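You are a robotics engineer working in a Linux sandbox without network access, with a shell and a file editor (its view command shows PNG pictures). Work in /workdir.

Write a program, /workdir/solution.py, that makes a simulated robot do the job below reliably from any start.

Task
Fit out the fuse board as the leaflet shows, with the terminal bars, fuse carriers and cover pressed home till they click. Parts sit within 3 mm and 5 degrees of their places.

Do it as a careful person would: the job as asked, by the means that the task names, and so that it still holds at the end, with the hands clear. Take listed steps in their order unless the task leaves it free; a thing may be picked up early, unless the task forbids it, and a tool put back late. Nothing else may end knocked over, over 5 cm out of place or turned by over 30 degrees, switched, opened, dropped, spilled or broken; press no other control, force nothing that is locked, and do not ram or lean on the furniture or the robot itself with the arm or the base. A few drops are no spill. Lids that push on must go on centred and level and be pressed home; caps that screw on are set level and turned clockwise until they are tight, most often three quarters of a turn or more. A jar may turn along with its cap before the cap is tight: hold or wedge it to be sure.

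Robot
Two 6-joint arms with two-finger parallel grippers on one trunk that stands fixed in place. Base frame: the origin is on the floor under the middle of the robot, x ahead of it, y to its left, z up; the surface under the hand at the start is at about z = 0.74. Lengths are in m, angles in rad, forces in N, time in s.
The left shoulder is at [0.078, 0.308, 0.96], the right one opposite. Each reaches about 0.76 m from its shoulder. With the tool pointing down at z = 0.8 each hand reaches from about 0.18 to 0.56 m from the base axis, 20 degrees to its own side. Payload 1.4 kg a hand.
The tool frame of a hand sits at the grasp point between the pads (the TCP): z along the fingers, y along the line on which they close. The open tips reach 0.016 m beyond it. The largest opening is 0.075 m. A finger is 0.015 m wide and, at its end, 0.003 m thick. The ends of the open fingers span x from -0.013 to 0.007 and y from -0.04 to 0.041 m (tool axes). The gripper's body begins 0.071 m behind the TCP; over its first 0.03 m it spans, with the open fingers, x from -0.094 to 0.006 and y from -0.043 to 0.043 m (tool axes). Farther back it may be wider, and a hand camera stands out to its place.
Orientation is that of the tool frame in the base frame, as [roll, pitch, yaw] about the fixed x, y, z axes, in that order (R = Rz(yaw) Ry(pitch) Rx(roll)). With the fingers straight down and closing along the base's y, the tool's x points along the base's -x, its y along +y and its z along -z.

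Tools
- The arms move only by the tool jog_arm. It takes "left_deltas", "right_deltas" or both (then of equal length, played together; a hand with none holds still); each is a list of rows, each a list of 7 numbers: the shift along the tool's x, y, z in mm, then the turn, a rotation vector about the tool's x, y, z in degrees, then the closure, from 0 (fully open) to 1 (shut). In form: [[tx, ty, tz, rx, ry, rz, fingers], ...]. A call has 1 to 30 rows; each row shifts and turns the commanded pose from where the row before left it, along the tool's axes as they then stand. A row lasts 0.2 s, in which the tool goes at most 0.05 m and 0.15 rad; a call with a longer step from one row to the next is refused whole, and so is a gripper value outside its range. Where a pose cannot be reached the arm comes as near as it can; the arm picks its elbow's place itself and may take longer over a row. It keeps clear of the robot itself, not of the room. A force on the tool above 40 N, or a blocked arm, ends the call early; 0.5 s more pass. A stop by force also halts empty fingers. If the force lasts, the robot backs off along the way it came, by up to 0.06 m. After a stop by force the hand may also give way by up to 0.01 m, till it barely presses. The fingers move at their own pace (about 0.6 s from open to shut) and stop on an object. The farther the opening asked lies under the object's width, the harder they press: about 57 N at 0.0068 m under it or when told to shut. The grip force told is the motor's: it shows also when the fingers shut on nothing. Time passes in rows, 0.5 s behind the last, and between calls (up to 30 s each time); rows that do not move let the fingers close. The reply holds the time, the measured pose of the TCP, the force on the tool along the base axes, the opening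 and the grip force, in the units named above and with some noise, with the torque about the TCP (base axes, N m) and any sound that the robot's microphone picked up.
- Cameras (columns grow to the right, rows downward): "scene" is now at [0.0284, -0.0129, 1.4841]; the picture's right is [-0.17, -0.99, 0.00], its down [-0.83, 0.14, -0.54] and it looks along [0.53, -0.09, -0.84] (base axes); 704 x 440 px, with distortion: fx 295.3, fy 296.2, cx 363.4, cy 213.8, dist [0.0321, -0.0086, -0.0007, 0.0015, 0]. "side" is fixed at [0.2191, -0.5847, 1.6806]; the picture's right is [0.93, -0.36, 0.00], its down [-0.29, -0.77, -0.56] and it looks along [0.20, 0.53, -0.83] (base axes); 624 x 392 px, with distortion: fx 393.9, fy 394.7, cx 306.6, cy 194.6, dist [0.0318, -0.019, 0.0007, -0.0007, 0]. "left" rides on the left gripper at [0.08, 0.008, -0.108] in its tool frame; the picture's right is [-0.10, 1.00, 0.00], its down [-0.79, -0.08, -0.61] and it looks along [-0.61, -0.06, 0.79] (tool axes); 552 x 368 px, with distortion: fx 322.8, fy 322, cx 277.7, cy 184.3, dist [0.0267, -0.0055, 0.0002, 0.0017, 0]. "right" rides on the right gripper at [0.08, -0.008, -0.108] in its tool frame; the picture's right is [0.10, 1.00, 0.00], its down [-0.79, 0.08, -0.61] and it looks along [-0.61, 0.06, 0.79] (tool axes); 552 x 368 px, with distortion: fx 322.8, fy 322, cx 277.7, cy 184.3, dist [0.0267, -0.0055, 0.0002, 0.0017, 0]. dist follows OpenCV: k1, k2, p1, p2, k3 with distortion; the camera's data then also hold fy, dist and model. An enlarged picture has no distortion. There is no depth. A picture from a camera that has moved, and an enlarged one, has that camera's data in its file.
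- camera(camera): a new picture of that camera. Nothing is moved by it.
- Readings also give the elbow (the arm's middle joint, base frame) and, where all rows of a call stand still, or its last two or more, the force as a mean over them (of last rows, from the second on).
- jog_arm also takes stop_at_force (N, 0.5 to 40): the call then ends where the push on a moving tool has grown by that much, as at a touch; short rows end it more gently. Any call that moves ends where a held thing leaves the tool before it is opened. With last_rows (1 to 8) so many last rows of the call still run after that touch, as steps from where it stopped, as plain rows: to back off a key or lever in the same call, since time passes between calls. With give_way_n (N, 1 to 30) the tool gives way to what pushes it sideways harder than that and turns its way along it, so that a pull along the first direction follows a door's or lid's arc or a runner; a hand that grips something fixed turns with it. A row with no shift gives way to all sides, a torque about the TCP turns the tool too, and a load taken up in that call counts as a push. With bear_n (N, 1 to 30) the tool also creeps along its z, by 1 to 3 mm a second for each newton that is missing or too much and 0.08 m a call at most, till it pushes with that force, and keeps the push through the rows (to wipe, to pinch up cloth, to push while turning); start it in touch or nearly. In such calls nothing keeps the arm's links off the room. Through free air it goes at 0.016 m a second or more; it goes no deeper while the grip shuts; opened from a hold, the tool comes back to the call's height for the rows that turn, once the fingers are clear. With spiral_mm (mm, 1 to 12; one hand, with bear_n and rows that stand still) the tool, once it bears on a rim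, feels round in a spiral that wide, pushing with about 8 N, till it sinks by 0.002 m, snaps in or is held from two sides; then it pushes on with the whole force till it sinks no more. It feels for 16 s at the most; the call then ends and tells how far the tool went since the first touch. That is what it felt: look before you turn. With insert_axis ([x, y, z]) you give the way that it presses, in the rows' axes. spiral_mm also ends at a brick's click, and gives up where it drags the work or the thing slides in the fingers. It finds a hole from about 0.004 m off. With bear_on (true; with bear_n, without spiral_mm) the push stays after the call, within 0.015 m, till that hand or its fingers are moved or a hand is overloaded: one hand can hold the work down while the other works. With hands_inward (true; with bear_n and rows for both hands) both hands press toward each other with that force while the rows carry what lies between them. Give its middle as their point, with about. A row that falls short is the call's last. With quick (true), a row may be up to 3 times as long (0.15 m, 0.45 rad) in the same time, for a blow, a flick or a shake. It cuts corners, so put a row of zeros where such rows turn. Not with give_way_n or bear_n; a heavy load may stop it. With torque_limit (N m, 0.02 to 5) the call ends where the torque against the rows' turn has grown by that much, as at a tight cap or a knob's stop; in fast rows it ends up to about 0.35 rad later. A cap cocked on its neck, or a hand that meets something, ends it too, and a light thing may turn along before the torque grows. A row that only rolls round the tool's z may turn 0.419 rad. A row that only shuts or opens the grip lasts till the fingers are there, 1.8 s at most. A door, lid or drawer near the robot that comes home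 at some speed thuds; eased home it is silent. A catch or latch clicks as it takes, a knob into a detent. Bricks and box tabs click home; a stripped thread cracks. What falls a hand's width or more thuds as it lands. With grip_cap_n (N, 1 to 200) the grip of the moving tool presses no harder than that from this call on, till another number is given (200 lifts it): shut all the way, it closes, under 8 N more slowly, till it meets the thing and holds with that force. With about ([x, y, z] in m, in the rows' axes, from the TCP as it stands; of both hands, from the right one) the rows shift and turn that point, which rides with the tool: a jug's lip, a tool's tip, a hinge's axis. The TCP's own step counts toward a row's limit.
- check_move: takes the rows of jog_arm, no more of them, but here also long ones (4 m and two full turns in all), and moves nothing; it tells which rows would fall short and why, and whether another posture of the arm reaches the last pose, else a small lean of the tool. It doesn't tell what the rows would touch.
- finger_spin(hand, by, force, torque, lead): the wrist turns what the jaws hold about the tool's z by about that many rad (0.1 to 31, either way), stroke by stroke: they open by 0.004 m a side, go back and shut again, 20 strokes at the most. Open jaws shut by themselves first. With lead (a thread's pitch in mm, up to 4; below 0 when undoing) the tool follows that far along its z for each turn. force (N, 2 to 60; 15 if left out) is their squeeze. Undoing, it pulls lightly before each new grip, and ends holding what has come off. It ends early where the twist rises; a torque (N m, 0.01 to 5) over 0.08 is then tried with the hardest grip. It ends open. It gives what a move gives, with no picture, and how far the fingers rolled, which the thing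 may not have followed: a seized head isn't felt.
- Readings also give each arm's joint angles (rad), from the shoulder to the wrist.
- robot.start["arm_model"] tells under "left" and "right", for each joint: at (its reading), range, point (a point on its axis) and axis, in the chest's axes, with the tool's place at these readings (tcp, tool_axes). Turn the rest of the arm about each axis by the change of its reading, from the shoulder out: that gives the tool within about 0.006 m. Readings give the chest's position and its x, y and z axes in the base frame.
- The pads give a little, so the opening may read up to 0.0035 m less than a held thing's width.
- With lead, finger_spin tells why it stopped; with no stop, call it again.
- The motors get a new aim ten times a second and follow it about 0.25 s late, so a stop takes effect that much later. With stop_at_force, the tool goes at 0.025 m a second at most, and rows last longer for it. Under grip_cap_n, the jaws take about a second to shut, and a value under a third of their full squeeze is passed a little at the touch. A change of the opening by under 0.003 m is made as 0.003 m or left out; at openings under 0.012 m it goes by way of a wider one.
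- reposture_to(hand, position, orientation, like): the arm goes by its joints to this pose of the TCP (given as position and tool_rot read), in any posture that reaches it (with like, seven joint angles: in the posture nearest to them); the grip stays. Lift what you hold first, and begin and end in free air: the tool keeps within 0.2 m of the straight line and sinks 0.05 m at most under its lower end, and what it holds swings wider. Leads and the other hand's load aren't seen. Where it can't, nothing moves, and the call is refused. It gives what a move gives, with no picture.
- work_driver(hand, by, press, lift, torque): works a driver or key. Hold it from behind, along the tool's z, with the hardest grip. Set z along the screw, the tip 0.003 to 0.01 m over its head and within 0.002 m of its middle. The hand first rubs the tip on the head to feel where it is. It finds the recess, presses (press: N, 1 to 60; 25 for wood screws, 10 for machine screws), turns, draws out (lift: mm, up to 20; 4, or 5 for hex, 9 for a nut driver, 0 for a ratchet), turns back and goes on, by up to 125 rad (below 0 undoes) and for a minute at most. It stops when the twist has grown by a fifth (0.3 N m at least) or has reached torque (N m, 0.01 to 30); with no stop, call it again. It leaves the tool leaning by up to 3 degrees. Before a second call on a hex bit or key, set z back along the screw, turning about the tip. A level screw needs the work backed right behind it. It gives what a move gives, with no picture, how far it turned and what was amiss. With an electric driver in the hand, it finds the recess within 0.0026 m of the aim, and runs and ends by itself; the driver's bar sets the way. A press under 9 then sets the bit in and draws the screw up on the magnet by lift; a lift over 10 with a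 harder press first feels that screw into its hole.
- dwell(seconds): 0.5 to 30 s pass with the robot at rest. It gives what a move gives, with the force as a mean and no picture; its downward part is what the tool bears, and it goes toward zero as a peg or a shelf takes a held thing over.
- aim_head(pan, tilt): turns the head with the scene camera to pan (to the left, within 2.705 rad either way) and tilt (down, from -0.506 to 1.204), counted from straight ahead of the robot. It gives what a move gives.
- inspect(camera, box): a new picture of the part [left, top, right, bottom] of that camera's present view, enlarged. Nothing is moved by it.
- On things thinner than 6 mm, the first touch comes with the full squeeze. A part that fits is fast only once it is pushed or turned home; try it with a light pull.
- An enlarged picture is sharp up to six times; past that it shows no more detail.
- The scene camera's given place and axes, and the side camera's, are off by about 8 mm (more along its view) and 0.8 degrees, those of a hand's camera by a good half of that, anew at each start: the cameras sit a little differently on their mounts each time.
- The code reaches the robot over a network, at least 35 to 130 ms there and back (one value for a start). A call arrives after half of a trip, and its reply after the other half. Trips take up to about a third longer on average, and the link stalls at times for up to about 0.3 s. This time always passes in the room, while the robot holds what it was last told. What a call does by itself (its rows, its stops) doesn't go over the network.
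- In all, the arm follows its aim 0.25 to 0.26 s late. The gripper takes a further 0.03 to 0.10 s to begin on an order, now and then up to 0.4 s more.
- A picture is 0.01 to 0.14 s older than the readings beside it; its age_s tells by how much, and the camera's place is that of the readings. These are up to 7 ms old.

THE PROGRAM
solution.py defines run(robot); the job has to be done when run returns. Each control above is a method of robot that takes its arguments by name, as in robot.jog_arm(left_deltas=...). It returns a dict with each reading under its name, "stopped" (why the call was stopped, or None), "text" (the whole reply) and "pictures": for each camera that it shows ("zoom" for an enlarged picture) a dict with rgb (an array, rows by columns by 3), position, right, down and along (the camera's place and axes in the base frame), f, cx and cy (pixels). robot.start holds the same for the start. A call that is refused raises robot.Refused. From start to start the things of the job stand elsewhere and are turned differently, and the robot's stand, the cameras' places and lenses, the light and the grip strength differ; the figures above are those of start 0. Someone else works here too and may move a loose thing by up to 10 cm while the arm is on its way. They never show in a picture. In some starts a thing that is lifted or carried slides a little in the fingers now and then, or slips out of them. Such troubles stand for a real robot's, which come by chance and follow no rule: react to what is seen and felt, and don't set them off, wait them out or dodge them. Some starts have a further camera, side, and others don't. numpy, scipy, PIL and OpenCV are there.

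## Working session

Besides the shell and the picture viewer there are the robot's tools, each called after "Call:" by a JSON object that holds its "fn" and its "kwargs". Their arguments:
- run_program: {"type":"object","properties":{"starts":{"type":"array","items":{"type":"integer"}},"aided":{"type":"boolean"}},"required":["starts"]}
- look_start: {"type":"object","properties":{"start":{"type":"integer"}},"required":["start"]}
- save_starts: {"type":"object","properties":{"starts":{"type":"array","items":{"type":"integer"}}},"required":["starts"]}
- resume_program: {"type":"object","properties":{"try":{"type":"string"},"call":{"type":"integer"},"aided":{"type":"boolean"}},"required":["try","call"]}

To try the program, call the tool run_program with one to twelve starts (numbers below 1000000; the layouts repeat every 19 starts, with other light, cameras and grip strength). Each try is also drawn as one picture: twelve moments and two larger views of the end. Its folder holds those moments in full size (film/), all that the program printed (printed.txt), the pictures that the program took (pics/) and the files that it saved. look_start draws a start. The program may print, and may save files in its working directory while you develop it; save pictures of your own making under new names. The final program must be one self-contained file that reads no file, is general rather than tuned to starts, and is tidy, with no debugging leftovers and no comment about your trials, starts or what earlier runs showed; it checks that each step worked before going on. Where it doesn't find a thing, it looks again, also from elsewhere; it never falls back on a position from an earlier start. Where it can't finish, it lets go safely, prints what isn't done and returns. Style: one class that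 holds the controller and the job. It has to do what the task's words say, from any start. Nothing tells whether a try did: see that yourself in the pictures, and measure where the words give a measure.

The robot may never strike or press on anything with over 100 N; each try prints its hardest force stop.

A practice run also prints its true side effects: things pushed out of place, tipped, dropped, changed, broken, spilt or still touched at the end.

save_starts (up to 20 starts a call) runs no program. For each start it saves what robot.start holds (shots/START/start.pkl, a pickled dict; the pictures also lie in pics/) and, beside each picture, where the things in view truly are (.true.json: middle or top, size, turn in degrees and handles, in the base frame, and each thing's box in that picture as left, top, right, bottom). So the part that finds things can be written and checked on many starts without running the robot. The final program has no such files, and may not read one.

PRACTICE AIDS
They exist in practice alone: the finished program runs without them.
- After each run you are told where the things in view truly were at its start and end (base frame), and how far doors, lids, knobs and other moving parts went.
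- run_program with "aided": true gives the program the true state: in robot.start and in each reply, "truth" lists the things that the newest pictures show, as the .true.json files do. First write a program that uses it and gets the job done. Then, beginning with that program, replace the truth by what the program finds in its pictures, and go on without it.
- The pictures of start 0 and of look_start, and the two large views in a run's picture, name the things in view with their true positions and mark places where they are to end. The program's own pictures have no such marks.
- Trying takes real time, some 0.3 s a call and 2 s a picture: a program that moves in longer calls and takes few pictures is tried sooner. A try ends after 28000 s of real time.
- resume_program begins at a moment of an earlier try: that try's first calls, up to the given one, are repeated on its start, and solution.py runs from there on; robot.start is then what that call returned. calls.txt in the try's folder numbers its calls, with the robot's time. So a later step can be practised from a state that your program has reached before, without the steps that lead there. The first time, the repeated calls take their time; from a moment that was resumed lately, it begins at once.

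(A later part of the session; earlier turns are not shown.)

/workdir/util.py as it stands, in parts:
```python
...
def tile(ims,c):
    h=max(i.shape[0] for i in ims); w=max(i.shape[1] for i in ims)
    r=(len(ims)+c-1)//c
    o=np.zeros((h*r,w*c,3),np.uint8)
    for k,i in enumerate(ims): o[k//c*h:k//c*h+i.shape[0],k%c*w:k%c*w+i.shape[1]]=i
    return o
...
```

```bash
cd /workdir; cat kin.py devbase.py vis.py visdev.py util.py
```

```text
import numpy as np, pickle
from scipy.spatial.transform import Rotation as Ro
from scipy.optimize import least_squares
IDX=[0,1,3,4,5,6]
def rot(v): return Ro.from_rotvec(v).as_matrix()
class Kin:
    def __init__(s,start,h):
        m=start['arm_model'][h]
        s.at=np.array(m['at'])[IDX]; s.rng=np.array(m['range'])[IDX]
        c=np.array(start['chest position'])
        s.pt=np.array(m['point'])[IDX]+c; s.ax=np.array(m['axis'])[IDX]; s.ax/=np.linalg.norm(s.ax,axis=1)[:,None]
        s.T0=np.eye(4); s.T0[:3,:3]=Ro.from_matrix(np.array(m['tool_axes']).T).as_matrix(); s.T0[:3,3]=np.array(m['tcp'])+c
    def fk(s,q,jac=False):
        R=np.eye(3); t=np.zeros(3); P=[];A=[]
        for i in range(6):
            p=R@s.pt[i]+t; a=R@s.ax[i]; P.append(p);A.append(a)
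            Ri=rot(a*(q[i]-s.at[i])); R=Ri@R; t=Ri@(t-p)+p
        T=np.eye(4); T[:3,:3]=R@s.T0[:3,:3]; T[:3,3]=R@s.T0[:3,3]+t
        if not jac: return T
        P=np.array(P);A=np.array(A)
        return T,np.vstack([np.cross(A,T[:3,3]-P).T,A.T]),P
    def ik(s,T,q=None,margin=0.0,it=40):
        if q is None:
            q=np.array([0,1.0,1.2,0.5,1.57,0.]); d=T[:3,3]-s.pt[0]
            q[0]=np.arctan2(d[1],d[0])*np.sign(s.ax[0][2])
        q=q.copy()
        for _ in range(it):
            F,J,_=s.fk(q,True)
            e=np.r_[T[:3,3]-F[:3,3],Ro.from_matrix(T[:3,:3]@F[:3,:3].T).as_rotvec()*0.2]
            if np.linalg.norm(e)<1e-5: break
            J=J.copy(); J[3:]*=0.2
            dq=np.linalg.solve(J.T@J+1e-4*np.eye(6),J.T@e)
            dq*=min(1,0.4/np.abs(dq).max())
            q=np.clip(q+dq,s.rng[:,0]+margin,s.rng[:,1]-margin)
        return q,np.linalg.norm(e)
DOWN=np.diag([-1.,1,-1])
def tool(p,yaw=0,pitch=0):
    """yaw about base z (deg), then lean about the closing axis (deg, + = fingers point away from the camera side)"""
    T=np.eye(4); T[:3,:3]=rot([0,0,np.radians(yaw)])@rot([0,-np.radians(pitch),0])@DOWN; T[:3,3]=p; return T
import time
class Dev:
    def __init__(s,robot):
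        s.robot=robot; s.r=robot.start; s.log=[]; s.n=0
        s.kin={h:Kin(robot.start,h) for h in('left','right')} if 'arm_model' in robot.start else None
        s.cmd={h:s.pose(h) for h in('left','right')}
        s.grip={'left':0.,'right':0.}
    def pose(s,h):
        T=np.eye(4); T[:3,:3]=Ro.from_euler('xyz',s.r[h+'_tool_rot']).as_matrix(); T[:3,3]=s.r[h+'_position']; return T
    def call(s,name,tag='',**k):
        s.n+=1
        r=getattr(s.robot,name)(**k)
        if 'clock' in r: s.r=r
        s.log.append(dict(n=s.n,name=name,tag=tag,args=k,reply={a:b for a,b in r.items() if a!='pictures'},state={a:b for a,b in s.r.items() if a not in('pictures','arm_model')},cmd={h:T.copy() for h,T in s.cmd.items()}))
        return r
    def rows(s,h,way,step=0.03,turn=0.12):
        out=[]; C=s.cmd[h]
        for T in way:
            d=T[:3,3]-C[:3,3]; w=Ro.from_matrix(C[:3,:3].T@T[:3,:3]).as_rotvec()
            n=max(1,int(np.ceil(max(np.linalg.norm(d)/step,np.linalg.norm(w)/turn))))
            for i in range(n):
                R=C[:3,:3]@rot(w*i/n)
                out.append([*map(float,R.T@d/n*1000),*map(float,np.degrees(w/n)),s.grip[h]])
            C=T
        s.cmd[h]=C.copy(); return out
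    def go(s,h,*way,step=0.03,turn=0.12,still=0,tag='',**k):
        rows=s.rows(h,way,step,turn)+[[0,0,0,0,0,0,s.grip[h]]]*still
        for i in range(0,len(rows),30):
            r=s.call('jog_arm',tag,**{h+'_deltas':rows[i:i+30]},**k)
            if r['stopped'] or 'short' in r['text']: print('STOP',tag,r['stopped'],[l for l in r['text'].split('\n') if 'short' in l]); break
        return r
    def shot(s,cam,box=None,tag=''):
        if box is None: p=s.call('camera',tag,camera=cam)['pictures'][cam]
        else: p=s.call('inspect',tag,camera=cam,box=[int(b) for b in box])['pictures']['zoom']
        s.log[-1]['pic']=p; s.log[-1]['cam']=cam; return p
    def save(s): pickle.dump(s.log,open('log.pkl','wb'))
import cv2
import numpy as np
from scipy.spatial.transform import Rotation

def turn(v):
    return Rotation.from_rotvec(v).as_matrix()

def frame(p=(0, 0, 0), R=None):
    T = np.eye(4)
    T[:3, 3] = p
    if R is not None:
        T[:3, :3] = R
    return T

def inv(T):
    return frame(-T[:3, :3].T @ T[:3, 3], T[:3, :3].T)

def apply(T, pts):
    return np.asarray(pts, float) @ T[:3, :3].T + T[:3, 3]

def exp(x):
    return frame(x[:3], turn(x[3:]))

def log(T):
    return np.r_[T[:3, 3], Rotation.from_matrix(T[:3, :3]).as_rotvec()]

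def skew(v):
    return np.array([[0, -v[2], v[1]], [v[2], 0, -v[0]], [-v[1], v[0], 0]])

def adjoint(T):
    A = np.zeros((6, 6))
    A[:3, :3] = A[3:, 3:] = T[:3, :3]
    A[:3, 3:] = skew(T[:3, 3]) @ T[:3, :3]
    return A

def spread(shift, angle, T=None):
    s = np.r_[np.broadcast_to(shift, 3), np.radians(np.broadcast_to(angle, 3))]
    A = np.eye(6) if T is None else adjoint(T)
    return A @ np.diag(s ** 2) @ A.T

TABLE = np.array([155, 160, 152.])

class View:
    def __init__(self, pic):
        rgb = pic["rgb"]
        self.f, self.cx, self.cy = pic["f"], pic["cx"], pic["cy"]
        if "dist" in pic:
            K = np.array([[pic["f"], 0, pic["cx"]], [0, pic["fy"], pic["cy"]], [0, 0, 1.]])
            N = K.copy(); N[1, 1] = pic["f"]
            maps = cv2.initUndistortRectifyMap(K, np.array(pic["dist"], float), None, N, rgb.shape[1::-1], cv2.CV_32FC1)
            rgb = cv2.remap(rgb, *maps, cv2.INTER_CUBIC, borderMode=cv2.BORDER_REPLICATE)
        self.raw = rgb
        self.rgb = cv2.GaussianBlur(rgb.astype(np.float32), (0, 0), 0.7)
        self.h, self.w = rgb.shape[:2]
        R = Rotation.from_matrix(np.stack([pic["right"], pic["down"], pic["along"]], 1)).as_matrix()
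        self.told = frame(np.array(pic["position"]) * 1000, R)
        self.free = np.ones((self.h, self.w), np.uint8)

    def project(self, P):
        z = np.maximum(P[..., 2], 1.0)
        return np.stack([self.f * P[..., 0] / z + self.cx, self.f * P[..., 1] / z + self.cy], -1)

    def rays(self, uv):
        uv = np.asarray(uv, float)
        return np.stack([(uv[..., 0] - self.cx) / self.f, (uv[..., 1] - self.cy) / self.f, np.ones(uv.shape[:-1])], -1)

    def sample(self, uv, img=None):
        uv = uv.astype(np.float32)
        return cv2.remap(self.rgb if img is None else img, uv[..., 0], uv[..., 1], cv2.INTER_LINEAR, borderMode=cv2.BORDER_REPLICATE)

    def usable(self, uv, margin=2):
        u, v = np.round(uv[..., 0]).astype(int), np.round(uv[..., 1]).astype(int)
        ok = (u >= margin) & (u < self.w - margin) & (v >= margin) & (v < self.h - margin)
        return ok & (self.free[np.clip(v, 0, self.h - 1), np.clip(u, 0, self.w - 1)] > 0)

EDGES = np.array([(a, b, c, i, j) for a, b, c in ((0, 1, 2), (1, 2, 0), (2, 0, 1)) for i in (0, 1) for j in (0, 1)])

class Solid:
    """boxes: (x0,x1,y0,y1,z0,z1, colour, radius, weight)"""
    def __init__(self, boxes):
        b = np.array([x[:6] for x in boxes], float)
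        self.span = b.reshape(-1, 3, 2)
        self.colour = np.array([x[6] for x in boxes], float)
        self.radius = np.array([x[7] for x in boxes], float)
        self.weight = np.array([x[8] for x in boxes], float)

    def cast(self, T, rays):
        Ti = inv(T)
        d = rays @ Ti[:3, :3].T
        d = np.where(np.abs(d) < 1e-9, 1e-9, d)
        t0 = (self.span[None, :, :, 0] - Ti[:3, 3]) / d[:, None]
        t1 = (self.span[None, :, :, 1] - Ti[:3, 3]) / d[:, None]
        near, far = np.minimum(t0, t1), np.maximum(t0, t1).min(2)
        depth = near.max(2)
        depth = np.where((depth <= far) & (depth > 0), depth, np.inf)
        box = depth.argmin(1)
        n = np.arange(len(d))
        return depth[n, box], box, near[n, box].argmax(1)

def look_up(scene, rays):
    depth = np.full(len(rays), np.inf); colour = np.tile(TABLE, (len(rays), 1)); face = np.full(len(rays), 2); who = np.full(len(rays), -1)
    for k, (solid, T) in enumerate(scene):
        d, box, axis = solid.cast(T, rays)
        hit = d < depth
        depth[hit], colour[hit], face[hit], who[hit] = d[hit], solid.colour[box[hit]], axis[hit], 1000 * k + box[hit]
    return depth, colour, face, who

def outline(view, solid, T, others=(), gap=4.0, creases=True):
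    eye = inv(T)[:3, 3]
    rows = []
    for k in np.flatnonzero(solid.weight > 0):
        s = solid.span[k]
        for e, (a, b, c, i, j) in enumerate(EDGES):
            fb, fc = (eye[b] - s[b, i]) * (2 * i - 1) > 0, (eye[c] - s[c, j]) * (2 * j - 1) > 0
            if not (fb or fc) or (fb and fc and (solid.radius[k] > 0.6 or not creases)):
                continue
            r = solid.radius[k]
            t = np.linspace(s[a, 0] + r, s[a, 1] - r, 60)
            P = np.empty((60, 3)); P[:, a], P[:, b], P[:, c] = t, s[b, i], s[c, j]
            C = apply(T, P)
            uv = view.project(C)
            seen = (C[:, 2] > 10) & (np.abs(uv[:, 0] - view.w / 2) < view.w * .6) & (np.abs(uv[:, 1] - view.h / 2) < view.h * .6)
            run = np.r_[0, np.cumsum(np.linalg.norm(np.diff(uv, axis=0), axis=1) * (seen[1:] & seen[:-1]))]
            n = int((run[-1] - 3) / gap + 0.7)
            if n < 1:
                continue
            at = np.interp(1.5 + (np.arange(n) + 0.5) * (run[-1] - 3) / n, run, t)
            rows.append(np.c_[np.full(n, k), np.full(n, e), at])
    if not rows:
        return None
    rows = np.vstack(rows)
    k, e = rows[:, 0].astype(int), rows[:, 1].astype(int)
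    a, b, c, i, j = EDGES[e].T
    n = np.arange(len(k))
    P = np.zeros((len(k), 3)); D = np.zeros_like(P); inward = np.zeros_like(P)
    P[n, a], P[n, b], P[n, c], D[n, a] = rows[:, 2], solid.span[k, b, i], solid.span[k, c, j], 1
    inward[n, b], inward[n, c] = 1 - 2 * i, 1 - 2 * j
    C = apply(T, P)
    uv = view.project(C)
    tangent = view.project(apply(T, P + 0.1 * D)) - uv
    tangent /= np.linalg.norm(tangent, axis=1)[:, None] + 1e-12
    normal = np.c_[-tangent[:, 1], tangent[:, 0]]
    scene = [(solid, T), *others]
    sides = [look_up(scene, view.rays(uv + s * normal)) for s in (-0.3, 0.3)]
    wide = [look_up(scene, view.rays(uv + s * normal)) for s in (-2.0, 2.0)]
    ok = view.usable(uv) & ((sides[0][3] == k) | (sides[1][3] == k))
    ok &= np.minimum(sides[0][0], sides[1][0]) > C[:, 2] * (1 - 4 / view.f) - 0.3
    ok &= (sides[0][1] == wide[0][1]).all(1) & (sides[1][1] == wide[1][1]).all(1)
    step = wide[1][1] * np.where(wide[1][2] == 2, 1, .8)[:, None] - wide[0][1] * np.where(wide[0][2] == 2, 1, .8)[:, None]
    same = (wide[0][1] == wide[1][1]).all(1)
    ok &= ~same | ((wide[0][2] != wide[1][2]) & creases)
    r = solid.radius[k][:, None]
    out = np.cross(D, P - eye)
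    out /= np.linalg.norm(out, axis=1)[:, None]
    out *= -np.sign((out * inward).sum(1))[:, None]
    P = P + r * (inward + out)
    return {key: v[ok] for key, v in dict(P=P, D=D, step=step, same=same, weight=solid.weight[k], box=k, edge=e).items()}

def normals(view, T, o):
    uv = view.project(apply(T, o["P"]))
    t = view.project(apply(T, o["P"] + 0.1 * o["D"])) - uv
    t /= np.linalg.norm(t, axis=1)[:, None] + 1e-12
    return uv, t, np.c_[-t[:, 1], t[:, 0]]

def measure(view, T, o, reach):
    uv, t, n = normals(view, T, o)
    s = np.arange(-reach - 2, reach + 2.1, 0.5)
    pts = uv[:, None] + s[None, :, None] * n[:, None]
    prof = sum(view.sample(pts + k * t[:, None]) for k in (-1.2, 0, 1.2)) / 3
    grad = prof[:, 4:] - prof[:, :-4]
    s = s[2:-2]
    want = o["step"] / (np.linalg.norm(o["step"], axis=1)[:, None] + 1e-6)
    size = np.linalg.norm(grad, axis=2)
    resp = np.where(o["same"][:, None], size, (grad * want[:, None]).sum(2))
    resp = resp * view.usable(pts[:, 2:-2], 1)
    peak = np.zeros_like(resp, bool)
    peak[:, 1:-1] = (resp[:, 1:-1] >= resp[:, :-2]) & (resp[:, 1:-1] > resp[:, 2:]) & (resp[:, :-2] != 0) & (resp[:, 2:] != 0)
    score = np.sqrt(np.maximum(resp, 0)) * (resp / (size + 1e-6)) * peak * np.exp(-0.5 * (s / (0.8 * reach + 1)) ** 2)
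    m = np.clip(score.argmax(1), 1, len(s) - 2)
    r = np.arange(len(m))
    a, b, c = resp[r, m - 1], resp[r, m], resp[r, m + 1]
    off = s[m] + 0.5 * np.clip(0.5 * (a - c) / np.minimum(a - 2 * b + c, -1e-6), -1, 1)
    strength = np.where(score[r, m] > 0, b, 0)
    return uv + off[:, None] * n, n, np.clip((strength - 5) / 25, 0, 1)

def pixel_jacobian(view, T, P):
    C = apply(T, P)
    A = np.zeros((len(P), 2, 3))
    A[:, 0, 0] = A[:, 1, 1] = view.f / C[:, 2]
    A[:, :, 2] = -view.f * C[:, :2] / C[:, 2:] ** 2
    A = A @ T[:3, :3]
    return view.project(C), np.concatenate([A, np.cross(P[:, None], A)], 2)

def fit(view, solid, T0, cov, others=(), reaches=(12, 8, 5, 3, 2, 2), T=None, creases=True):
    T = T0.copy() if T is None else T
    info = np.linalg.inv(cov)
    for reach in reaches:
        o = outline(view, solid, T, others, creases=creases and reach <= 3)
        if o is None or len(o["P"]) < 8:
            return T, 0.0, cov
        found, n, strength = measure(view, T, o, reach)
        for it in range(5):
            uv, J = pixel_jacobian(view, T, o["P"])
            r, J = ((found - uv) * n).sum(1), (J * n[:, :, None]).sum(1)
            scale = max(0.5, reach * (0.6 - 0.09 * it))
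            w = strength * o["weight"] / (1 + (r / scale) ** 2) ** 2 / (4 * scale ** 2)
            H = (J.T * w) @ J + info
            T = T @ exp(np.linalg.solve(H, J.T @ (w * r) - info @ log(inv(T0) @ T)))
    good = (np.abs(r) < 1.2) & (strength > 0.1)
    return T, good[~o["same"]].mean(), np.linalg.inv(H)

def search(view, solid, T0, cov, others=(), band=12.0, count=500, tries=1500, rounds=5, floor=0.0):
    """Cross-entropy search over poses, scored by the correlation of expected and seen colours."""
    rng = np.random.default_rng(0)
    corners = np.array([solid.span[:, [0, 1, 2], [i, j, k]] for i in (0, 1) for j in (0, 1) for k in (0, 1)]).reshape(-1, 3)
    mean, C, T = np.zeros(6), cov, T0
    for rnd in range(rounds):
        if rnd in (0, 2):
            P = apply(T, corners)
            uv = view.project(P)
            pad = band * view.f / max(np.median(P[:, 2]), 60)
            lo = np.maximum(uv.min(0) - pad, [-.15 * view.w, -.15 * view.h]); hi = np.minimum(uv.max(0) + pad, [1.15 * view.w, 1.15 * view.h])
            if (hi - lo < 8).any():
                return T0, 0.0
            cell = np.sqrt(np.prod(hi - lo) / 9000)
            grid = np.stack(np.meshgrid(np.arange(lo[0], hi[0], cell), np.arange(lo[1], hi[1], cell)), -1)
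            rays = view.rays(grid.reshape(-1, 2))
            depth, colour, face, who = look_up([(solid, T), *others], rays)
            own = (who >= 0) & (who < 1000)
            Ti = inv(T)
            ground = (floor - Ti[2, 3]) / np.minimum(rays @ Ti[2, :3], -1e-6)
            pts = apply(Ti, rays * np.where(who >= 0, depth, ground)[:, None])
            box = np.stack([corners.min(0), corners.max(0)])
            near = np.linalg.norm((pts - np.clip(pts, *box))[:, :2], axis=1) < band
            image = (colour * np.where(face == 2, 1, .8)[:, None]).reshape(*grid.shape[:2], 3).astype(np.float32)
            edge = np.linalg.norm(image - cv2.GaussianBlur(image, (0, 0), 3), axis=2).ravel()
            chance = (np.minimum(edge, 30) + 4) * (own | (near & (who < 0)))
            if (chance > 0).sum() < 30:
                return T0, 0.0
            pick = rng.choice(len(pts), min(count, int((chance > 0).sum())), replace=False, p=chance / chance.sum())
            pts, want = pts[pick], image.reshape(-1, 3)[pick]
        x = rng.multivariate_normal(mean, C, tries * (2 if rnd == 0 else 1), method="eigh")
        x[0] = mean
        R = T0[:3, :3] @ turn(x[:, 3:])
        uv = view.project(pts @ R.transpose(0, 2, 1) + (x[:, :3] @ T0[:3, :3].T + T0[:3, 3])[:, None])
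        blur = np.clip(0.12 * np.median(uv.std(0)), 1, 6)
        seen = view.sample(uv, cv2.GaussianBlur(view.rgb, (0, 0), blur))
        w = view.usable(uv).astype(np.float32)
        n = w.sum(1) + 1e-3
        a = seen - (np.einsum("hp,hpc->hc", w, seen) / n[:, None])[:, None]
        b = want[None] - (w @ want / n[:, None])[:, None]
        a, b = (v - 0.6 * v.mean(2, keepdims=True) for v in (a, b))
        dot = lambda u, v: np.einsum("hp,hp->h", w, np.einsum("hpc,hpc->hp", u, v))
        match = dot(a, b) / np.sqrt(dot(a, a) * dot(b, b) + 1e-3) * np.minimum(1, n / (0.7 * np.median(n) + 10))
        score = match - 0.004 * np.einsum("hi,ij,hj->h", x, np.linalg.inv(cov), x)
        best = np.argsort(-score)[:30]
        weight = np.exp((score[best] - score[best[0]]) / 0.03)
        mean = weight @ x[best] / weight.sum()
        C = 1.3 * np.cov(x[best].T) + 0.002 * cov
        T = T0 @ exp(mean)
    return T, match[best[0]]

FINGER = (np.array([[6, 0, 15.5], [6, 3, 15.5], [-6, 0, 15.5], [-6, 3, 15.5], [6, 8, -12], [-33, 0, -12], [6, 0, -12]]),
          np.array([[6, 0, -12], [6, 8, -12], [-33, 0, -12], [9, 25, -58], [9, 25, -75], [-80, -1, -60], [6, 0, -75]]))

def mask_hand(view, M, opening, margin=1.2):
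    hidden = np.zeros((view.h, view.w), np.uint8)
    shapes = [(p + [0, opening / 2, 0]) * [1, s, 1] for p in FINGER for s in (-1, 1)]
    shapes.append(np.array([[9, y, z] for y in (-90, 90) for z in (-63, -120)]))
    for p in shapes:
        cv2.fillConvexPoly(hidden, cv2.convexHull(np.round(view.project(apply(M, p))).astype(np.int32)), 1)
    r = int(margin * view.f / 130 + 1.5)
    view.free = 1 - cv2.dilate(hidden, cv2.getStructuringElement(cv2.MORPH_ELLIPSE, (2 * r + 1, 2 * r + 1)))
from vis import *
from util import load, tile
def draw(view,items,zoom=1,gain=1.0,gap=3):
    im=np.clip(255*(view.raw[:,:,::-1]/255.)**gain,0,255).astype(np.uint8)
    im=cv2.resize(im,None,fx=zoom,fy=zoom,interpolation=cv2.INTER_CUBIC)
    for k,(s,T) in enumerate(items):
        o=outline(view,s,T,[x for j,x in enumerate(items) if j!=k],gap=gap)
        if o is None: continue
        for (u,v),sm in zip(view.project(apply(T,o['P'])),o['same']):
            u,v=int(round((u+.5)*zoom-.5)),int(round((v+.5)*zoom-.5))
            if 0<=u<im.shape[1] and 0<=v<im.shape[0]: im[v,u]=(255,255,0) if sm else (255,0,255)
    return im
import cv2, numpy as np
def tile(ims,c):
    h=max(i.shape[0] for i in ims); w=max(i.shape[1] for i in ims)
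    r=(len(ims)+c-1)//c
    o=np.zeros((h*r,w*c,3),np.uint8)
    for k,i in enumerate(ims): o[k//c*h:k//c*h+i.shape[0],k%c*w:k%c*w+i.shape[1]]=i
    return o
import json
def load(path):
    j=json.load(open(path.replace('.png','.json')))
    j['rgb']=cv2.imread(path)[:,:,::-1].copy()
    for k in('position','right','down','along'): j[k]=np.array(j[k])
    return j
def Kof(p): return np.array([[p['f'],0,p['cx']],[0,p.get('fy',p['f']),p['cy']],[0,0,1.]])
def Rof(p): return np.stack([p['right'],p['down'],p['along']],1)
def ray(p,uv):
    n=cv2.undistortPoints(np.array(uv,float).reshape(-1,1,2),Kof(p),np.array(p.get('dist',np.zeros(5)),float)).reshape(-1,2)
    return np.c_[n,np.ones(len(n))]@Rof(p).T
def onplane(p,uv,z):
    d=ray(p,uv); return p['position']+d*((z-p['position'][2])/d[:,2])[:,None]
def proj(p,X):
    Xc=(np.array(X,float).reshape(-1,3)-p['position'])@Rof(p)
    return cv2.projectPoints(Xc,np.zeros(3),np.zeros(3),Kof(p),np.array(p.get('dist',np.zeros(5)),float))[0].reshape(-1,2)
```

```bash
cd /workdir; cat tmp/geo.py tmp/tips.py tmp/bundle0.py tmp/bundle2.py exp.py; ls runs/*/ runs/005_start0/pics runs/002_start0/pics | head -120
```

```text
import sys; sys.path.insert(0,'/workdir')
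from visdev import *
WOOD,DARK,CREAM,PAPER,RED,BRASS=(185,145,85),(75,58,52),(225,220,185),(240,238,215),(200,40,35),(95,70,20)
G0=dict(bx=180,by=85,bz=12,hx=160,hy=72,hz=34,hyc=0,fx=-30,fw=115,fy=-12,fh=30,fz=46,lx=-30,lw=112,ly0=-66,ly1=-48,
  c1=-90,c2=30,cw=45,cy=51,ch=10.5,cz=47,ct=4,cl=16,cf=3,cfw=6,sx=126,sw=21,sy=-10,sh=30,sz=45,mx=126,mw=22,my0=-61,my1=-50)
def board(g):
    g=type('G',(),g)
    B=[(-g.bx,g.bx,-g.by,g.by,0,g.bz,WOOD,0,1),(-g.hx,g.hx,g.hyc-g.hy,g.hyc+g.hy,g.bz-3,g.hz,DARK,2,1),
       (g.lx-g.lw,g.lx+g.lw,g.ly0,g.ly1,g.hz,g.hz+.1,PAPER,0,1),(g.mx-g.mw,g.mx+g.mw,g.my0,g.my1,g.hz,g.hz+.1,PAPER,0,1),
       (g.sx-g.sw,g.sx+g.sw,g.sy-g.sh,g.sy+g.sh,g.hz-3,g.sz,CREAM,2,1),
       (g.fx-g.fw,g.fx+g.fw,g.fy-g.fh,g.fy+g.fh,g.hz,g.fz,(45,30,25),0,.3)]
    for c in (g.c1,g.c2):
        B.append((c-g.cw+g.ct,c+g.cw-g.ct,g.cy-g.cfw,g.cy+g.cfw,g.hz,g.hz+g.cf,CREAM,0,1))
        for s in(-1,1):
            B.append((*sorted((c+s*g.cw,c+s*(g.cw-g.ct))),g.cy-g.ch,g.cy+g.ch,g.hz,g.cz,CREAM,0,1))
            for t in(-1,1):
                B.append((*sorted((c+s*(g.cw-g.ct),c+s*(g.cw-g.cl))),*sorted((g.cy+t*g.ch,g.cy+t*(g.ch-g.ct))),g.hz,g.cz,CREAM,0,1))
    return Solid(B)
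TB=frame([528.8,-2.1,742],turn([0,0,-np.pi/2]))
if __name__=='__main__':
    R='runs/005_start0/pics/'
    S=board(G0); ims=[]
    for f in ('001_zoom','006_zoom','012_left','026_left'):
        v=View(load(R+f+'.png'))
        T0=inv(v.told)@TB
        T,q,C=fit(v,S,T0,spread(15,4),reaches=(25,18,12,8,5,3,2,2))
        print(f,q,np.round(log(inv(TB)@v.told@T),3))
        ims.append(draw(v,[(S,T)],1,.7))
    cv2.imwrite('tmp/a.png',tile(ims,2))
import sys; sys.path.insert(0,'/workdir')
from visdev import *
import pickle,glob
from scipy.optimize import least_squares
np.set_printoptions(precision=2,suppress=True,linewidth=200)
def pose(r,h): return frame(np.array(r[h+'_position'])*1000,Rotation.from_euler('xyz',r[h+'_tool_rot']).as_matrix())
def apex(view,uv):
    k=view.f/323; r=int(26*k); up=4
    patch=cv2.getRectSubPix(view.rgb,(2*r+1,2*r+1),tuple(map(float,uv)))
    patch=cv2.resize(patch,None,fx=up,fy=up,interpolation=cv2.INTER_CUBIC)
    g=patch.max(2); dark=np.percentile(g,3); light=np.median(g[:len(g)//2])
    if light<dark+45: return None
    n,lab,st,_=cv2.connectedComponentsWithStats((g<(dark+light)/2).astype(np.uint8))
    c=[i for i in range(1,n) if st[i,1]+st[i,3]==len(g) and st[i,1]>0]
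    if not c: return None
    i=max(c,key=lambda i:st[i,4]); top=st[i,1]
    if top+int(4*k*up)>=len(g): return None
    band=np.nonzero(lab[top:top+int(3*k*up)]==i)[1]
    if np.ptp(band)>9*k*up: return None
    return uv-r+(np.array([band.mean(),top-.5])+.5)/up-.5
if __name__=='__main__':
  for run in('007_start0','007_start3'):
    L=pickle.load(open(f'runs/{run}/log.pkl','rb'))
    for h in('left','right'):
        obs=[]
        for e in L:
            if e['tag']=='finger' and e['cam']==h and e['state'][h+'_opening']>.02:
                v=View(e['pic']); M=inv(v.told)@pose(e['state'],h); o=e['state'][h+'_opening']*1000
                for s in(-1,1):
                    a=apex(v,v.project(apply(M,[6,s*(o/2+1),12])))
                    if a is not None: obs.append((s,o,a))
        f=lambda x:np.concatenate([v.project(apply(M,turn([x[4],0,x[5]])@np.array([0,s*(o/2+x[3]),0])+x[:3]))-a for s,o,a in obs]+[x[4:]*10])
        S=least_squares(f,[6,0,12,1,0,0]); print(run,h,len(obs),S.x,np.abs(S.fun).max())
  out={'left':[],'right':[]}
  for p in glob.glob('shots/*/start.pkl'):
    st=pickle.load(open(p,'rb'))
    for h in out:
        v=View(st['pictures'][h]); M=inv(v.told)@pose(st,h); o=st[h+'_opening']*1000
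        obs=[(s,apex(v,v.project(apply(M,[6,s*(o/2+1),10])))) for s in(-1,1)]
        if any(a is None for s,a in obs): continue
        f=lambda x:np.concatenate([v.project(apply(M,np.array([0,s*(o/2+.7),0])+x))-a for s,a in obs])
        S=least_squares(f,[6,0,12]); out[h].append(np.r_[S.x,np.abs(S.fun).max()])
  for h in out: a=np.array(out[h]); print(h,len(a),np.median(a,0),a.mean(0),a.std(0)); print(a.T)
from geo import *
from tips import *
import time
views=[]
def handcal(L,h):
    obs=[]
    for e in L:
        if e['tag']=='finger' and e['cam']==h and e['state'][h+'_opening']>.02:
            v=View(e['pic']); M=inv(v.told)@pose(e['state'],h); o=e['state'][h+'_opening']*1000
            for s in(-1,1):
                a=apex(v,v.project(apply(M,[6,s*(o/2+1),15])))
                if a is not None: obs.append((s,o,a))
    f=lambda x:np.concatenate([v.project(apply(M@exp(x),[6,s*(o/2+1.67),15.5]))-a for s,o,a in obs]+[x[3:]*20])
    return M@exp(least_squares(f,np.zeros(6)).x)
if __name__=='__main__':
  S=board(G0); out=[]; ims=[]
  for run in('007_start0','007_start3'):
    L=pickle.load(open(f'runs/{run}/log.pkl','rb'))
    M={h:handcal(L,h) for h in('left','right')}
    TBk=TB
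    for e in L:
        if e['tag']!='board': continue
        v=View(e['pic']); h=e['cam']; t=time.time()
        if h=='scene':
            T0=inv(v.told)@TBk; cov=spread([20,20,8],[1,1,4])
        else:
            W=pose(e['state'],h); mask_hand(v,M[h],e['state'][h+'_opening']*1000)
            T0=M[h]@inv(W)@TBk; cov=spread(7,2.5,inv(TBk)@W@frame([0,0,-60]))
        T,m=search(v,S,T0,cov)
        T,q,C=fit(v,S,T0,cov*4,T=T,reaches=(8,5,3,2,2))
        if h=='scene' and e['n']==1: TBk=v.told@T; TBk=frame([*TBk[:2,3],740],turn([0,0,np.arctan2(TBk[1,0],TBk[0,0])]))
        err=log(inv(W)@TBk@inv(T)@M[h]) if h!='scene' else np.zeros(6)
        print(run,h,round(m,2),round(q,2),err[:3],np.degrees(err[3:]),round(time.time()-t,1))
        out.append(dict(run=run,e=e,T=T,M=M.get(h),TB=TBk,free=v.free))
        im=draw(v,[(S,T)],1,.7); im[v.free==0]//=2; ims.append(im)
  pickle.dump(out,open('tmp/views.pkl','wb'))
  cv2.imwrite('tmp/a.png',tile([ims[i][:368,:552] for i in (3,7,11,13,19,20)],3))
from geo import *
from tips import *
def bundleW(views,make,G,free,reaches=(10,8,6,4,3,2,2),prior=4.0,T0=None):
    G=dict(G); G00=dict(G)
    TW=lambda g:T0@frame([g['x'],g['y'],0],turn([0,0,np.radians(g['a'])]))
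    for reach in reaches:
        S=make(G); H=np.eye(len(free))/prior**2; gs=np.array([G00[k]-G[k] for k in free])/prior**2
        for v,C in views:
            T=inv(C)@TW(G); o=outline(v,S,T,gap=3)
            if o is None: continue
            found,n,st=measure(v,T,o,reach); uv=v.project(apply(T,o['P'])); r=((found-uv)*n).sum(1)
            a,b,c,i,j=EDGES[o['edge']].T; N=np.arange(len(r)); J=[]
            for k in free:
                g={**G,k:G[k]+.01}; D=make(g).span-S.span; P=o['P'].copy(); P[N,b]+=D[o['box'],b,i]; P[N,c]+=D[o['box'],c,j]
                J.append(((v.project(apply(inv(C)@TW(g),P))-uv)*n).sum(1)/.01)
            J=np.array(J).T; w=(st+.05*(st>0))/(1+(r/max(.6,reach*.5))**2)**2; H+=(J.T*w)@J; gs+=J.T@(w*r)
        for k,x in zip(free,np.linalg.solve(H,gs)): G[k]+=x
    print({k:round(float(x),2) for k,x in G.items()}); return G,TW(G)
Gb,Ts=pickle.load(open('tmp/G.pkl','rb')); Gb={k:v*1.002 for k,v in Gb.items()}; SB=board(Gb); B=frame([537,0,740],turn([0,0,-np.pi/2]))
R='runs/005_start0/pics/'
def campose(f):
    v=View(load(f)); T0=inv(v.told)@B; T,m=search(v,SB,T0,spread(15,2)); T,q,_=fit(v,SB,T0,spread(30,4),T=T); return B@inv(T)
Cs=campose('runs/002_start0/pics/006_zoom.png'); Cd=campose('runs/002_start0/pics/009_zoom.png')
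V=lambda f,C:(View(load(f)),C)
if __name__=='__main__':
    tr=json.load(open('shots/0/pics/000_scene.true.json'))['things'] if (json:=__import__('json')) else 0
    ims=[]
    box=lambda col,r=0:(lambda g:Solid([(-g['w'],g['w'],-g['l'],g['l'],g['z0'],g['z1'],col,r,1)]))
    vs=[V('runs/002_start0/pics/008_zoom.png',Cs),V('runs/002_start0/pics/009_zoom.png',Cd)]
    for t,col in((tr[0],(40,130,50)),(tr[3],(40,60,170)),(tr[5],(225,190,30))):
        bundleW(vs,box(col),dict(x=0,y=0,a=0,w=11,l=26,z0=0,z1=14),['x','y','a','w','l','z1'],T0=frame([*np.array(t['centre'][:2])*1000,740],turn([0,0,np.radians(t['yaw'])])))
    vs=[V(R+'005_zoom.png',Cs),V(R+'003_zoom.png',Cs),V(R+'009_zoom.png',Cd),V(R+'010_zoom.png',Cd)]
    for t,col in((tr[12],(190,35,30)),(tr[15],(40,60,170))):
        G,T=bundleW(vs,box(col,1.5),dict(x=0,y=0,a=0,w=10,l=23,z0=22,z1=46),['x','y','a','w','l','z1','z0'],T0=frame([*np.array(t['centre'][:2])*1000,740],turn([0,0,np.radians(t['yaw'])])))
    vs=[V('runs/002_start0/pics/006_zoom.png',Cs),V('runs/002_start0/pics/005_zoom.png',Cs),V('runs/002_start0/pics/009_zoom.png',Cd)]
    m=box((170,120,30)); G,T=bundleW(vs,m,dict(x=0,y=0,a=0,w=40,l=5,z0=0,z1=12),['x','y','a','w','l','z1'],T0=frame([671,-193,740],turn([0,0,np.radians(-86)])))
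    ims+=[draw(v,[(m(G),inv(C)@T)])[a:a+150,b:b+260] for (v,C),(a,b) in zip(vs,((0,444),(292,330),(220,364)))]
    vs=[V(R+'004_zoom.png',Cs),V(R+'008_zoom.png',Cd)]
    m=lambda g:Solid([(-g['w'],g['w'],-g['l'],g['l'],0,g['z1'],(135,142,130),0,1),(-g['hw'],g['hw'],-g['hl'],g['hl'],g['z1'],g['z2'],(75,45,35),1,1)])
    for v,C in vs: v.rgb=(v.rgb-128)*3+128
    p=[vs[0][0].rays(np.array(u))@Cs[:3,:3].T for u in([122,353],[553,188])]; p=[Cs[:3,3]+d*(740-Cs[2,3])/d[2] for d in p]; print(p,np.linalg.norm(p[0]-p[1]))
    a=np.arctan2(*(p[1]-p[0])[1::-1]); T0=frame((p[0]+p[1])/2,turn([0,0,a]))@frame([0,33,0])
    G,T=bundleW(vs,m,dict(x=0,y=0,a=0,w=118,l=33,z1=46,hw=30,hl=5,z2=60),['x','y','a','w','l','z1','hw','hl','z2'],T0=T0,reaches=(14,12,10,8,6,4,3,2,2))
    ims=[np.hstack([i for i in ims]),*[draw(v,[(m(G),inv(C)@T)]) for v,C in vs]]
    cv2.imwrite('tmp/a.png',tile(ims[1:]+ims[:1],2)[:600])
def run(robot):
    d=Dev(robot); rng=np.random.default_rng(1); np.set_printoptions(precision=1,suppress=True,linewidth=200,formatter={'float':lambda x:f'{x:5.1f}'})
    def err(h):
        W=d.pose(h);C=d.cmd[h]; return np.r_[(W[:3,3]-C[:3,3])*1000,np.degrees(Ro.from_matrix(W[:3,:3]@C[:3,:3].T).as_rotvec())]
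    def sh(T,v): T=T.copy(); T[:3,3]+=np.array(v)/1000; return T
    h='left'; K=d.kin[h]
    for base in (tool([.51,.04,.85],0,25),tool([.51,-.07,.85],0,35)):
      d.go(h,base)
      for name in('plain','tiny','slow','dither','dither2'):
        for i in range(4):
            T=sh(base,rng.uniform(-10,10,3)); d.go(h,sh(T,np.r_[rng.uniform(-25,25,2),25]))
            if name=='plain': d.go(h,T,still=2)
            if name=='tiny': d.go(h,T,*[sh(T,[0,0,.1*(-1)**k]) for k in range(14)],T)
            if name=='slow': d.go(h,sh(T,[0,0,12]),*[sh(T,[0,0,12-k]) for k in range(1,13)])
            if name.startswith('dither'):
                q,_=K.ik(T); way=[T]
                for k in range(12 if name=='dither' else 6):
                    a=np.radians(1.0)*(1-k/(12 if name=='dither' else 6))*(-1)**k
                    F=K.fk(q+a*np.array([.5,.6,1,1,1,1]))
                    way+= [F] if name=='dither' else [F,F]
                d.go(h,*way,T)
            print(name,err(h),d.r[h+'_ft_force'])
    # how the error evolves in successive calls
    for i in range(3):
        T=sh(base,rng.uniform(-10,10,3)); d.go(h,sh(T,np.r_[rng.uniform(-25,25,2),25])); d.go(h,T); print('a',err(h))
        for k in range(4): d.go(h,sh(T,[0,0,.1]),T); print(' ',err(h))
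    d.save()
runs/002_start0/:
calls.txt
film
film.png
pics
printed.txt
solution.py

runs/002_start0/pics:
000_left.json
000_left.png
000_right.json
000_right.png
000_scene.json
000_scene.png
000_side.json
000_side.png
001_zoom.json
001_zoom.png
002_zoom.json
002_zoom.png
003_zoom.json
003_zoom.png
004_zoom.json
004_zoom.png
005_zoom.json
005_zoom.png
006_zoom.json
006_zoom.png
007_zoom.json
007_zoom.png
008_zoom.json
008_zoom.png
009_zoom.json
009_zoom.png

runs/003_start0/:
calls.txt
film
film.png
pics
printed.txt
solution.py

runs/004_start0/:
calls.txt
film
film.png
pics
printed.txt
solution.py

runs/005_start0/:
calls.txt
film
film.png
log.pkl
pics
printed.txt
solution.py

runs/005_start0/pics:
000_left.json
000_left.png
000_right.json
000_right.png
000_scene.json
000_scene.png
000_side.json
000_side.png
001_zoom.json
001_zoom.png
002_zoom.json
002_zoom.png
003_zoom.json
003_zoom.png
004_zoom.json
004_zoom.png
005_zoom.json
005_zoom.png
006_zoom.json
006_zoom.png
007_zoom.json
007_zoom.png
008_zoom.json
008_zoom.png
009_zoom.json
009_zoom.png
010_zoom.json
010_zoom.png
012_left.json
012_left.png
013_zoom.json
013_zoom.png
016_left.json
016_left.png
017_zoom.json
017_zoom.png
019_left.json
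019_left.png
020_zoom.json
020_zoom.png
022_left.json
022_left.png
023_zoom.json
023_zoom.png
026_left.json
026_left.png
027_zoom.json
027_zoom.png
029_left.json
029_left.png
030_zoom.json
030_zoom.png
033_left.json
033_left.png
034_zoom.json
034_zoom.png
036_left.json
036_left.png
```

View /workdir/start0/pics/000_scene.png

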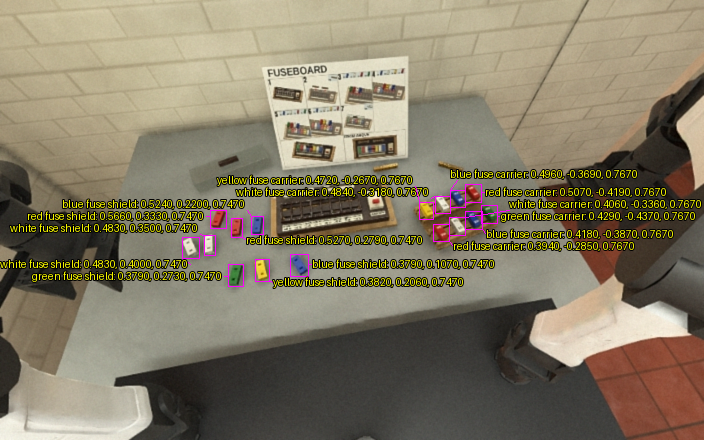

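```bash
cd /workdir; python3 -c "
import cv2
from util import tile
R='runs/005_start0/pics/'
ims=[cv2.imread(R+f'{i:03d}_zoom.png') for i in (1,2,3,4,5,6)]
print([i.shape for i in ims])
cv2.imwrite('tmp/a.png',tile(ims,2))
"
```

```text
[(442, 704, 3), (442, 704, 3), (442, 704, 3), (442, 704, 3), (442, 704, 3), (388, 624, 3)]
```

View /workdir/tmp/a.png

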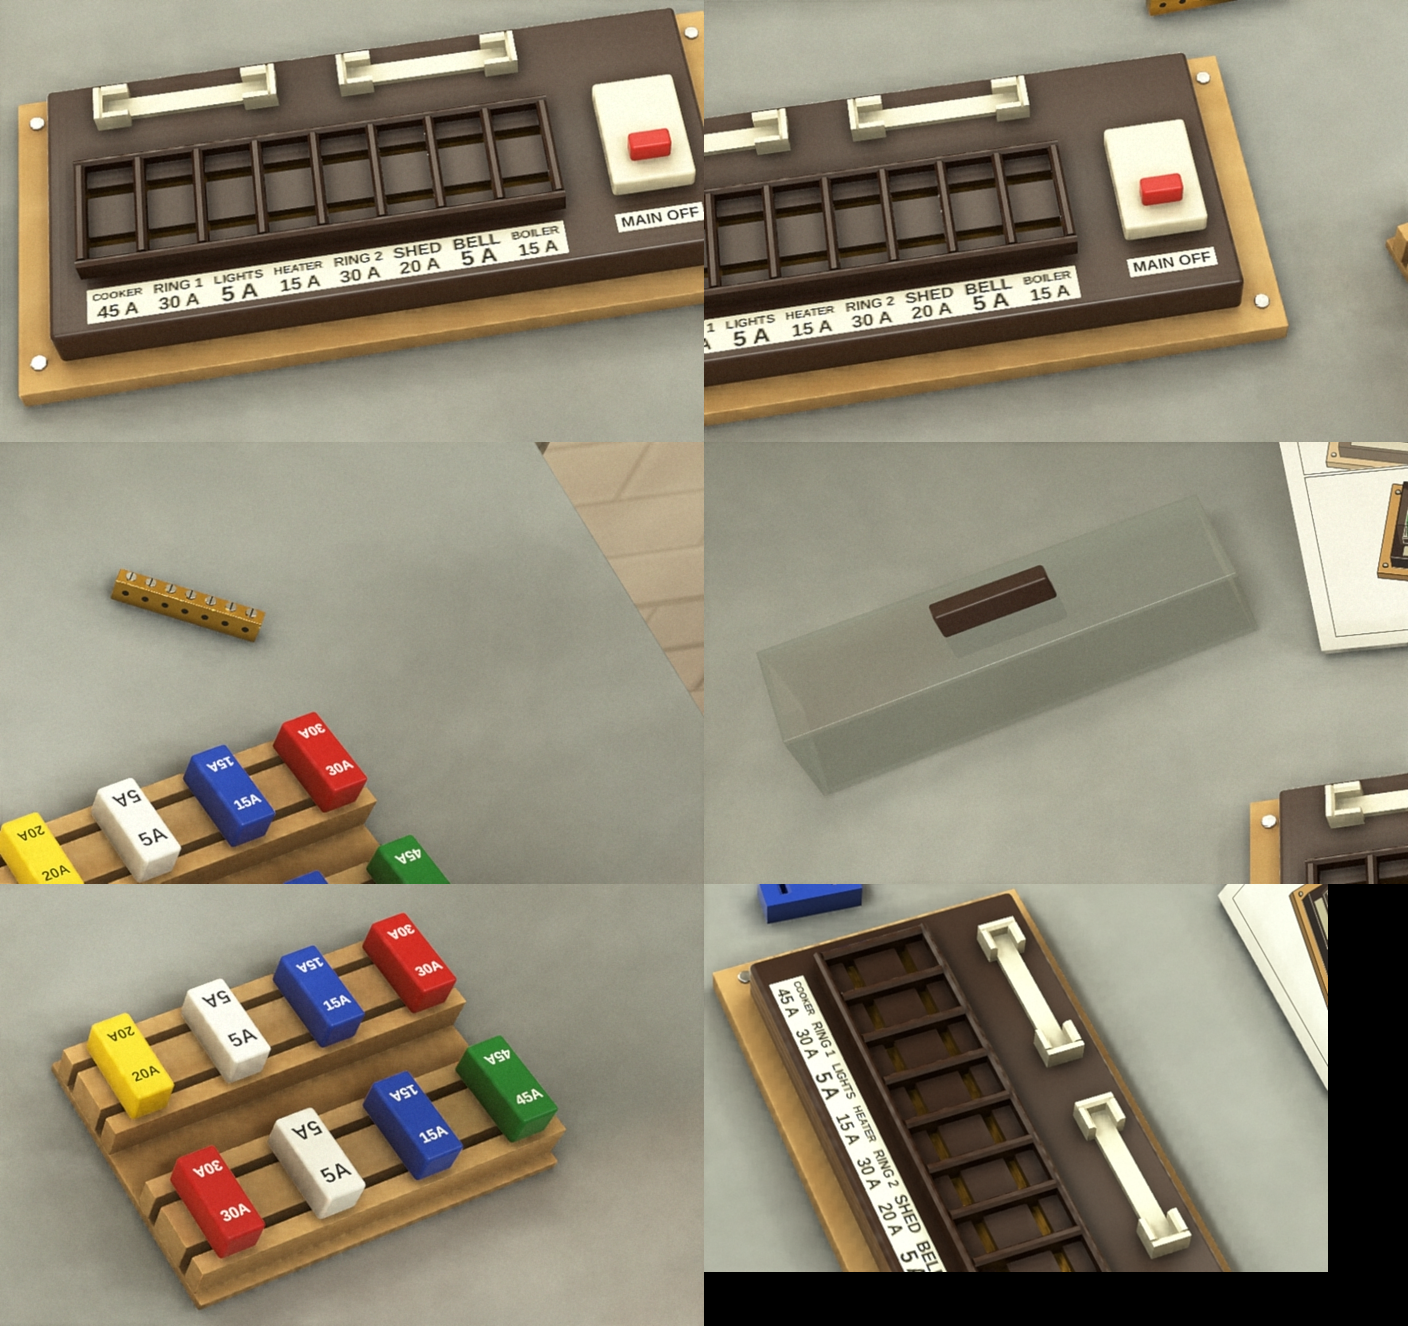

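```bash
cd /workdir; sed -i "s/            if o is None: continue/            if o is None or len(o['P'])==0: continue/" tmp/bundle2.py; cd /workdir; python3 tmp/bundle2.py
```

```text
{'x': 1.49, 'y': -2.74, 'a': 0.02, 'w': 10.81, 'l': 25.94, 'z0': 0.0, 'z1': 14.74}
{'x': -1.5, 'y': -2.6, 'a': -0.5, 'w': 10.95, 'l': 25.93, 'z0': 0.0, 'z1': 13.76}
{'x': -0.25, 'y': -3.49, 'a': 0.29, 'w': 10.88, 'l': 25.84, 'z0': 0.0, 'z1': 14.24}
{'x': -0.7, 'y': -2.51, 'a': -0.08, 'w': 8.89, 'l': 22.58, 'z0': 23.73, 'z1': 45.63}
{'x': -0.95, 'y': -2.14, 'a': -0.05, 'w': 9.7, 'l': 22.74, 'z0': 24.05, 'z1': 43.77}
{'x': -1.72, 'y': -2.31, 'a': -0.6, 'w': 40.55, 'l': 2.04, 'z0': 0.0, 'z1': 14.31}
[array([674.02, 400.04, 740.  ]), array([750.48, 178.68, 740.  ])] 234.1991081041102
{'x': 0.55, 'y': 0.66, 'a': -0.03, 'w': 118.49, 'l': 34.14, 'z1': 44.39, 'hw': 30.35, 'hl': 4.53, 'z2': 61.61}
```

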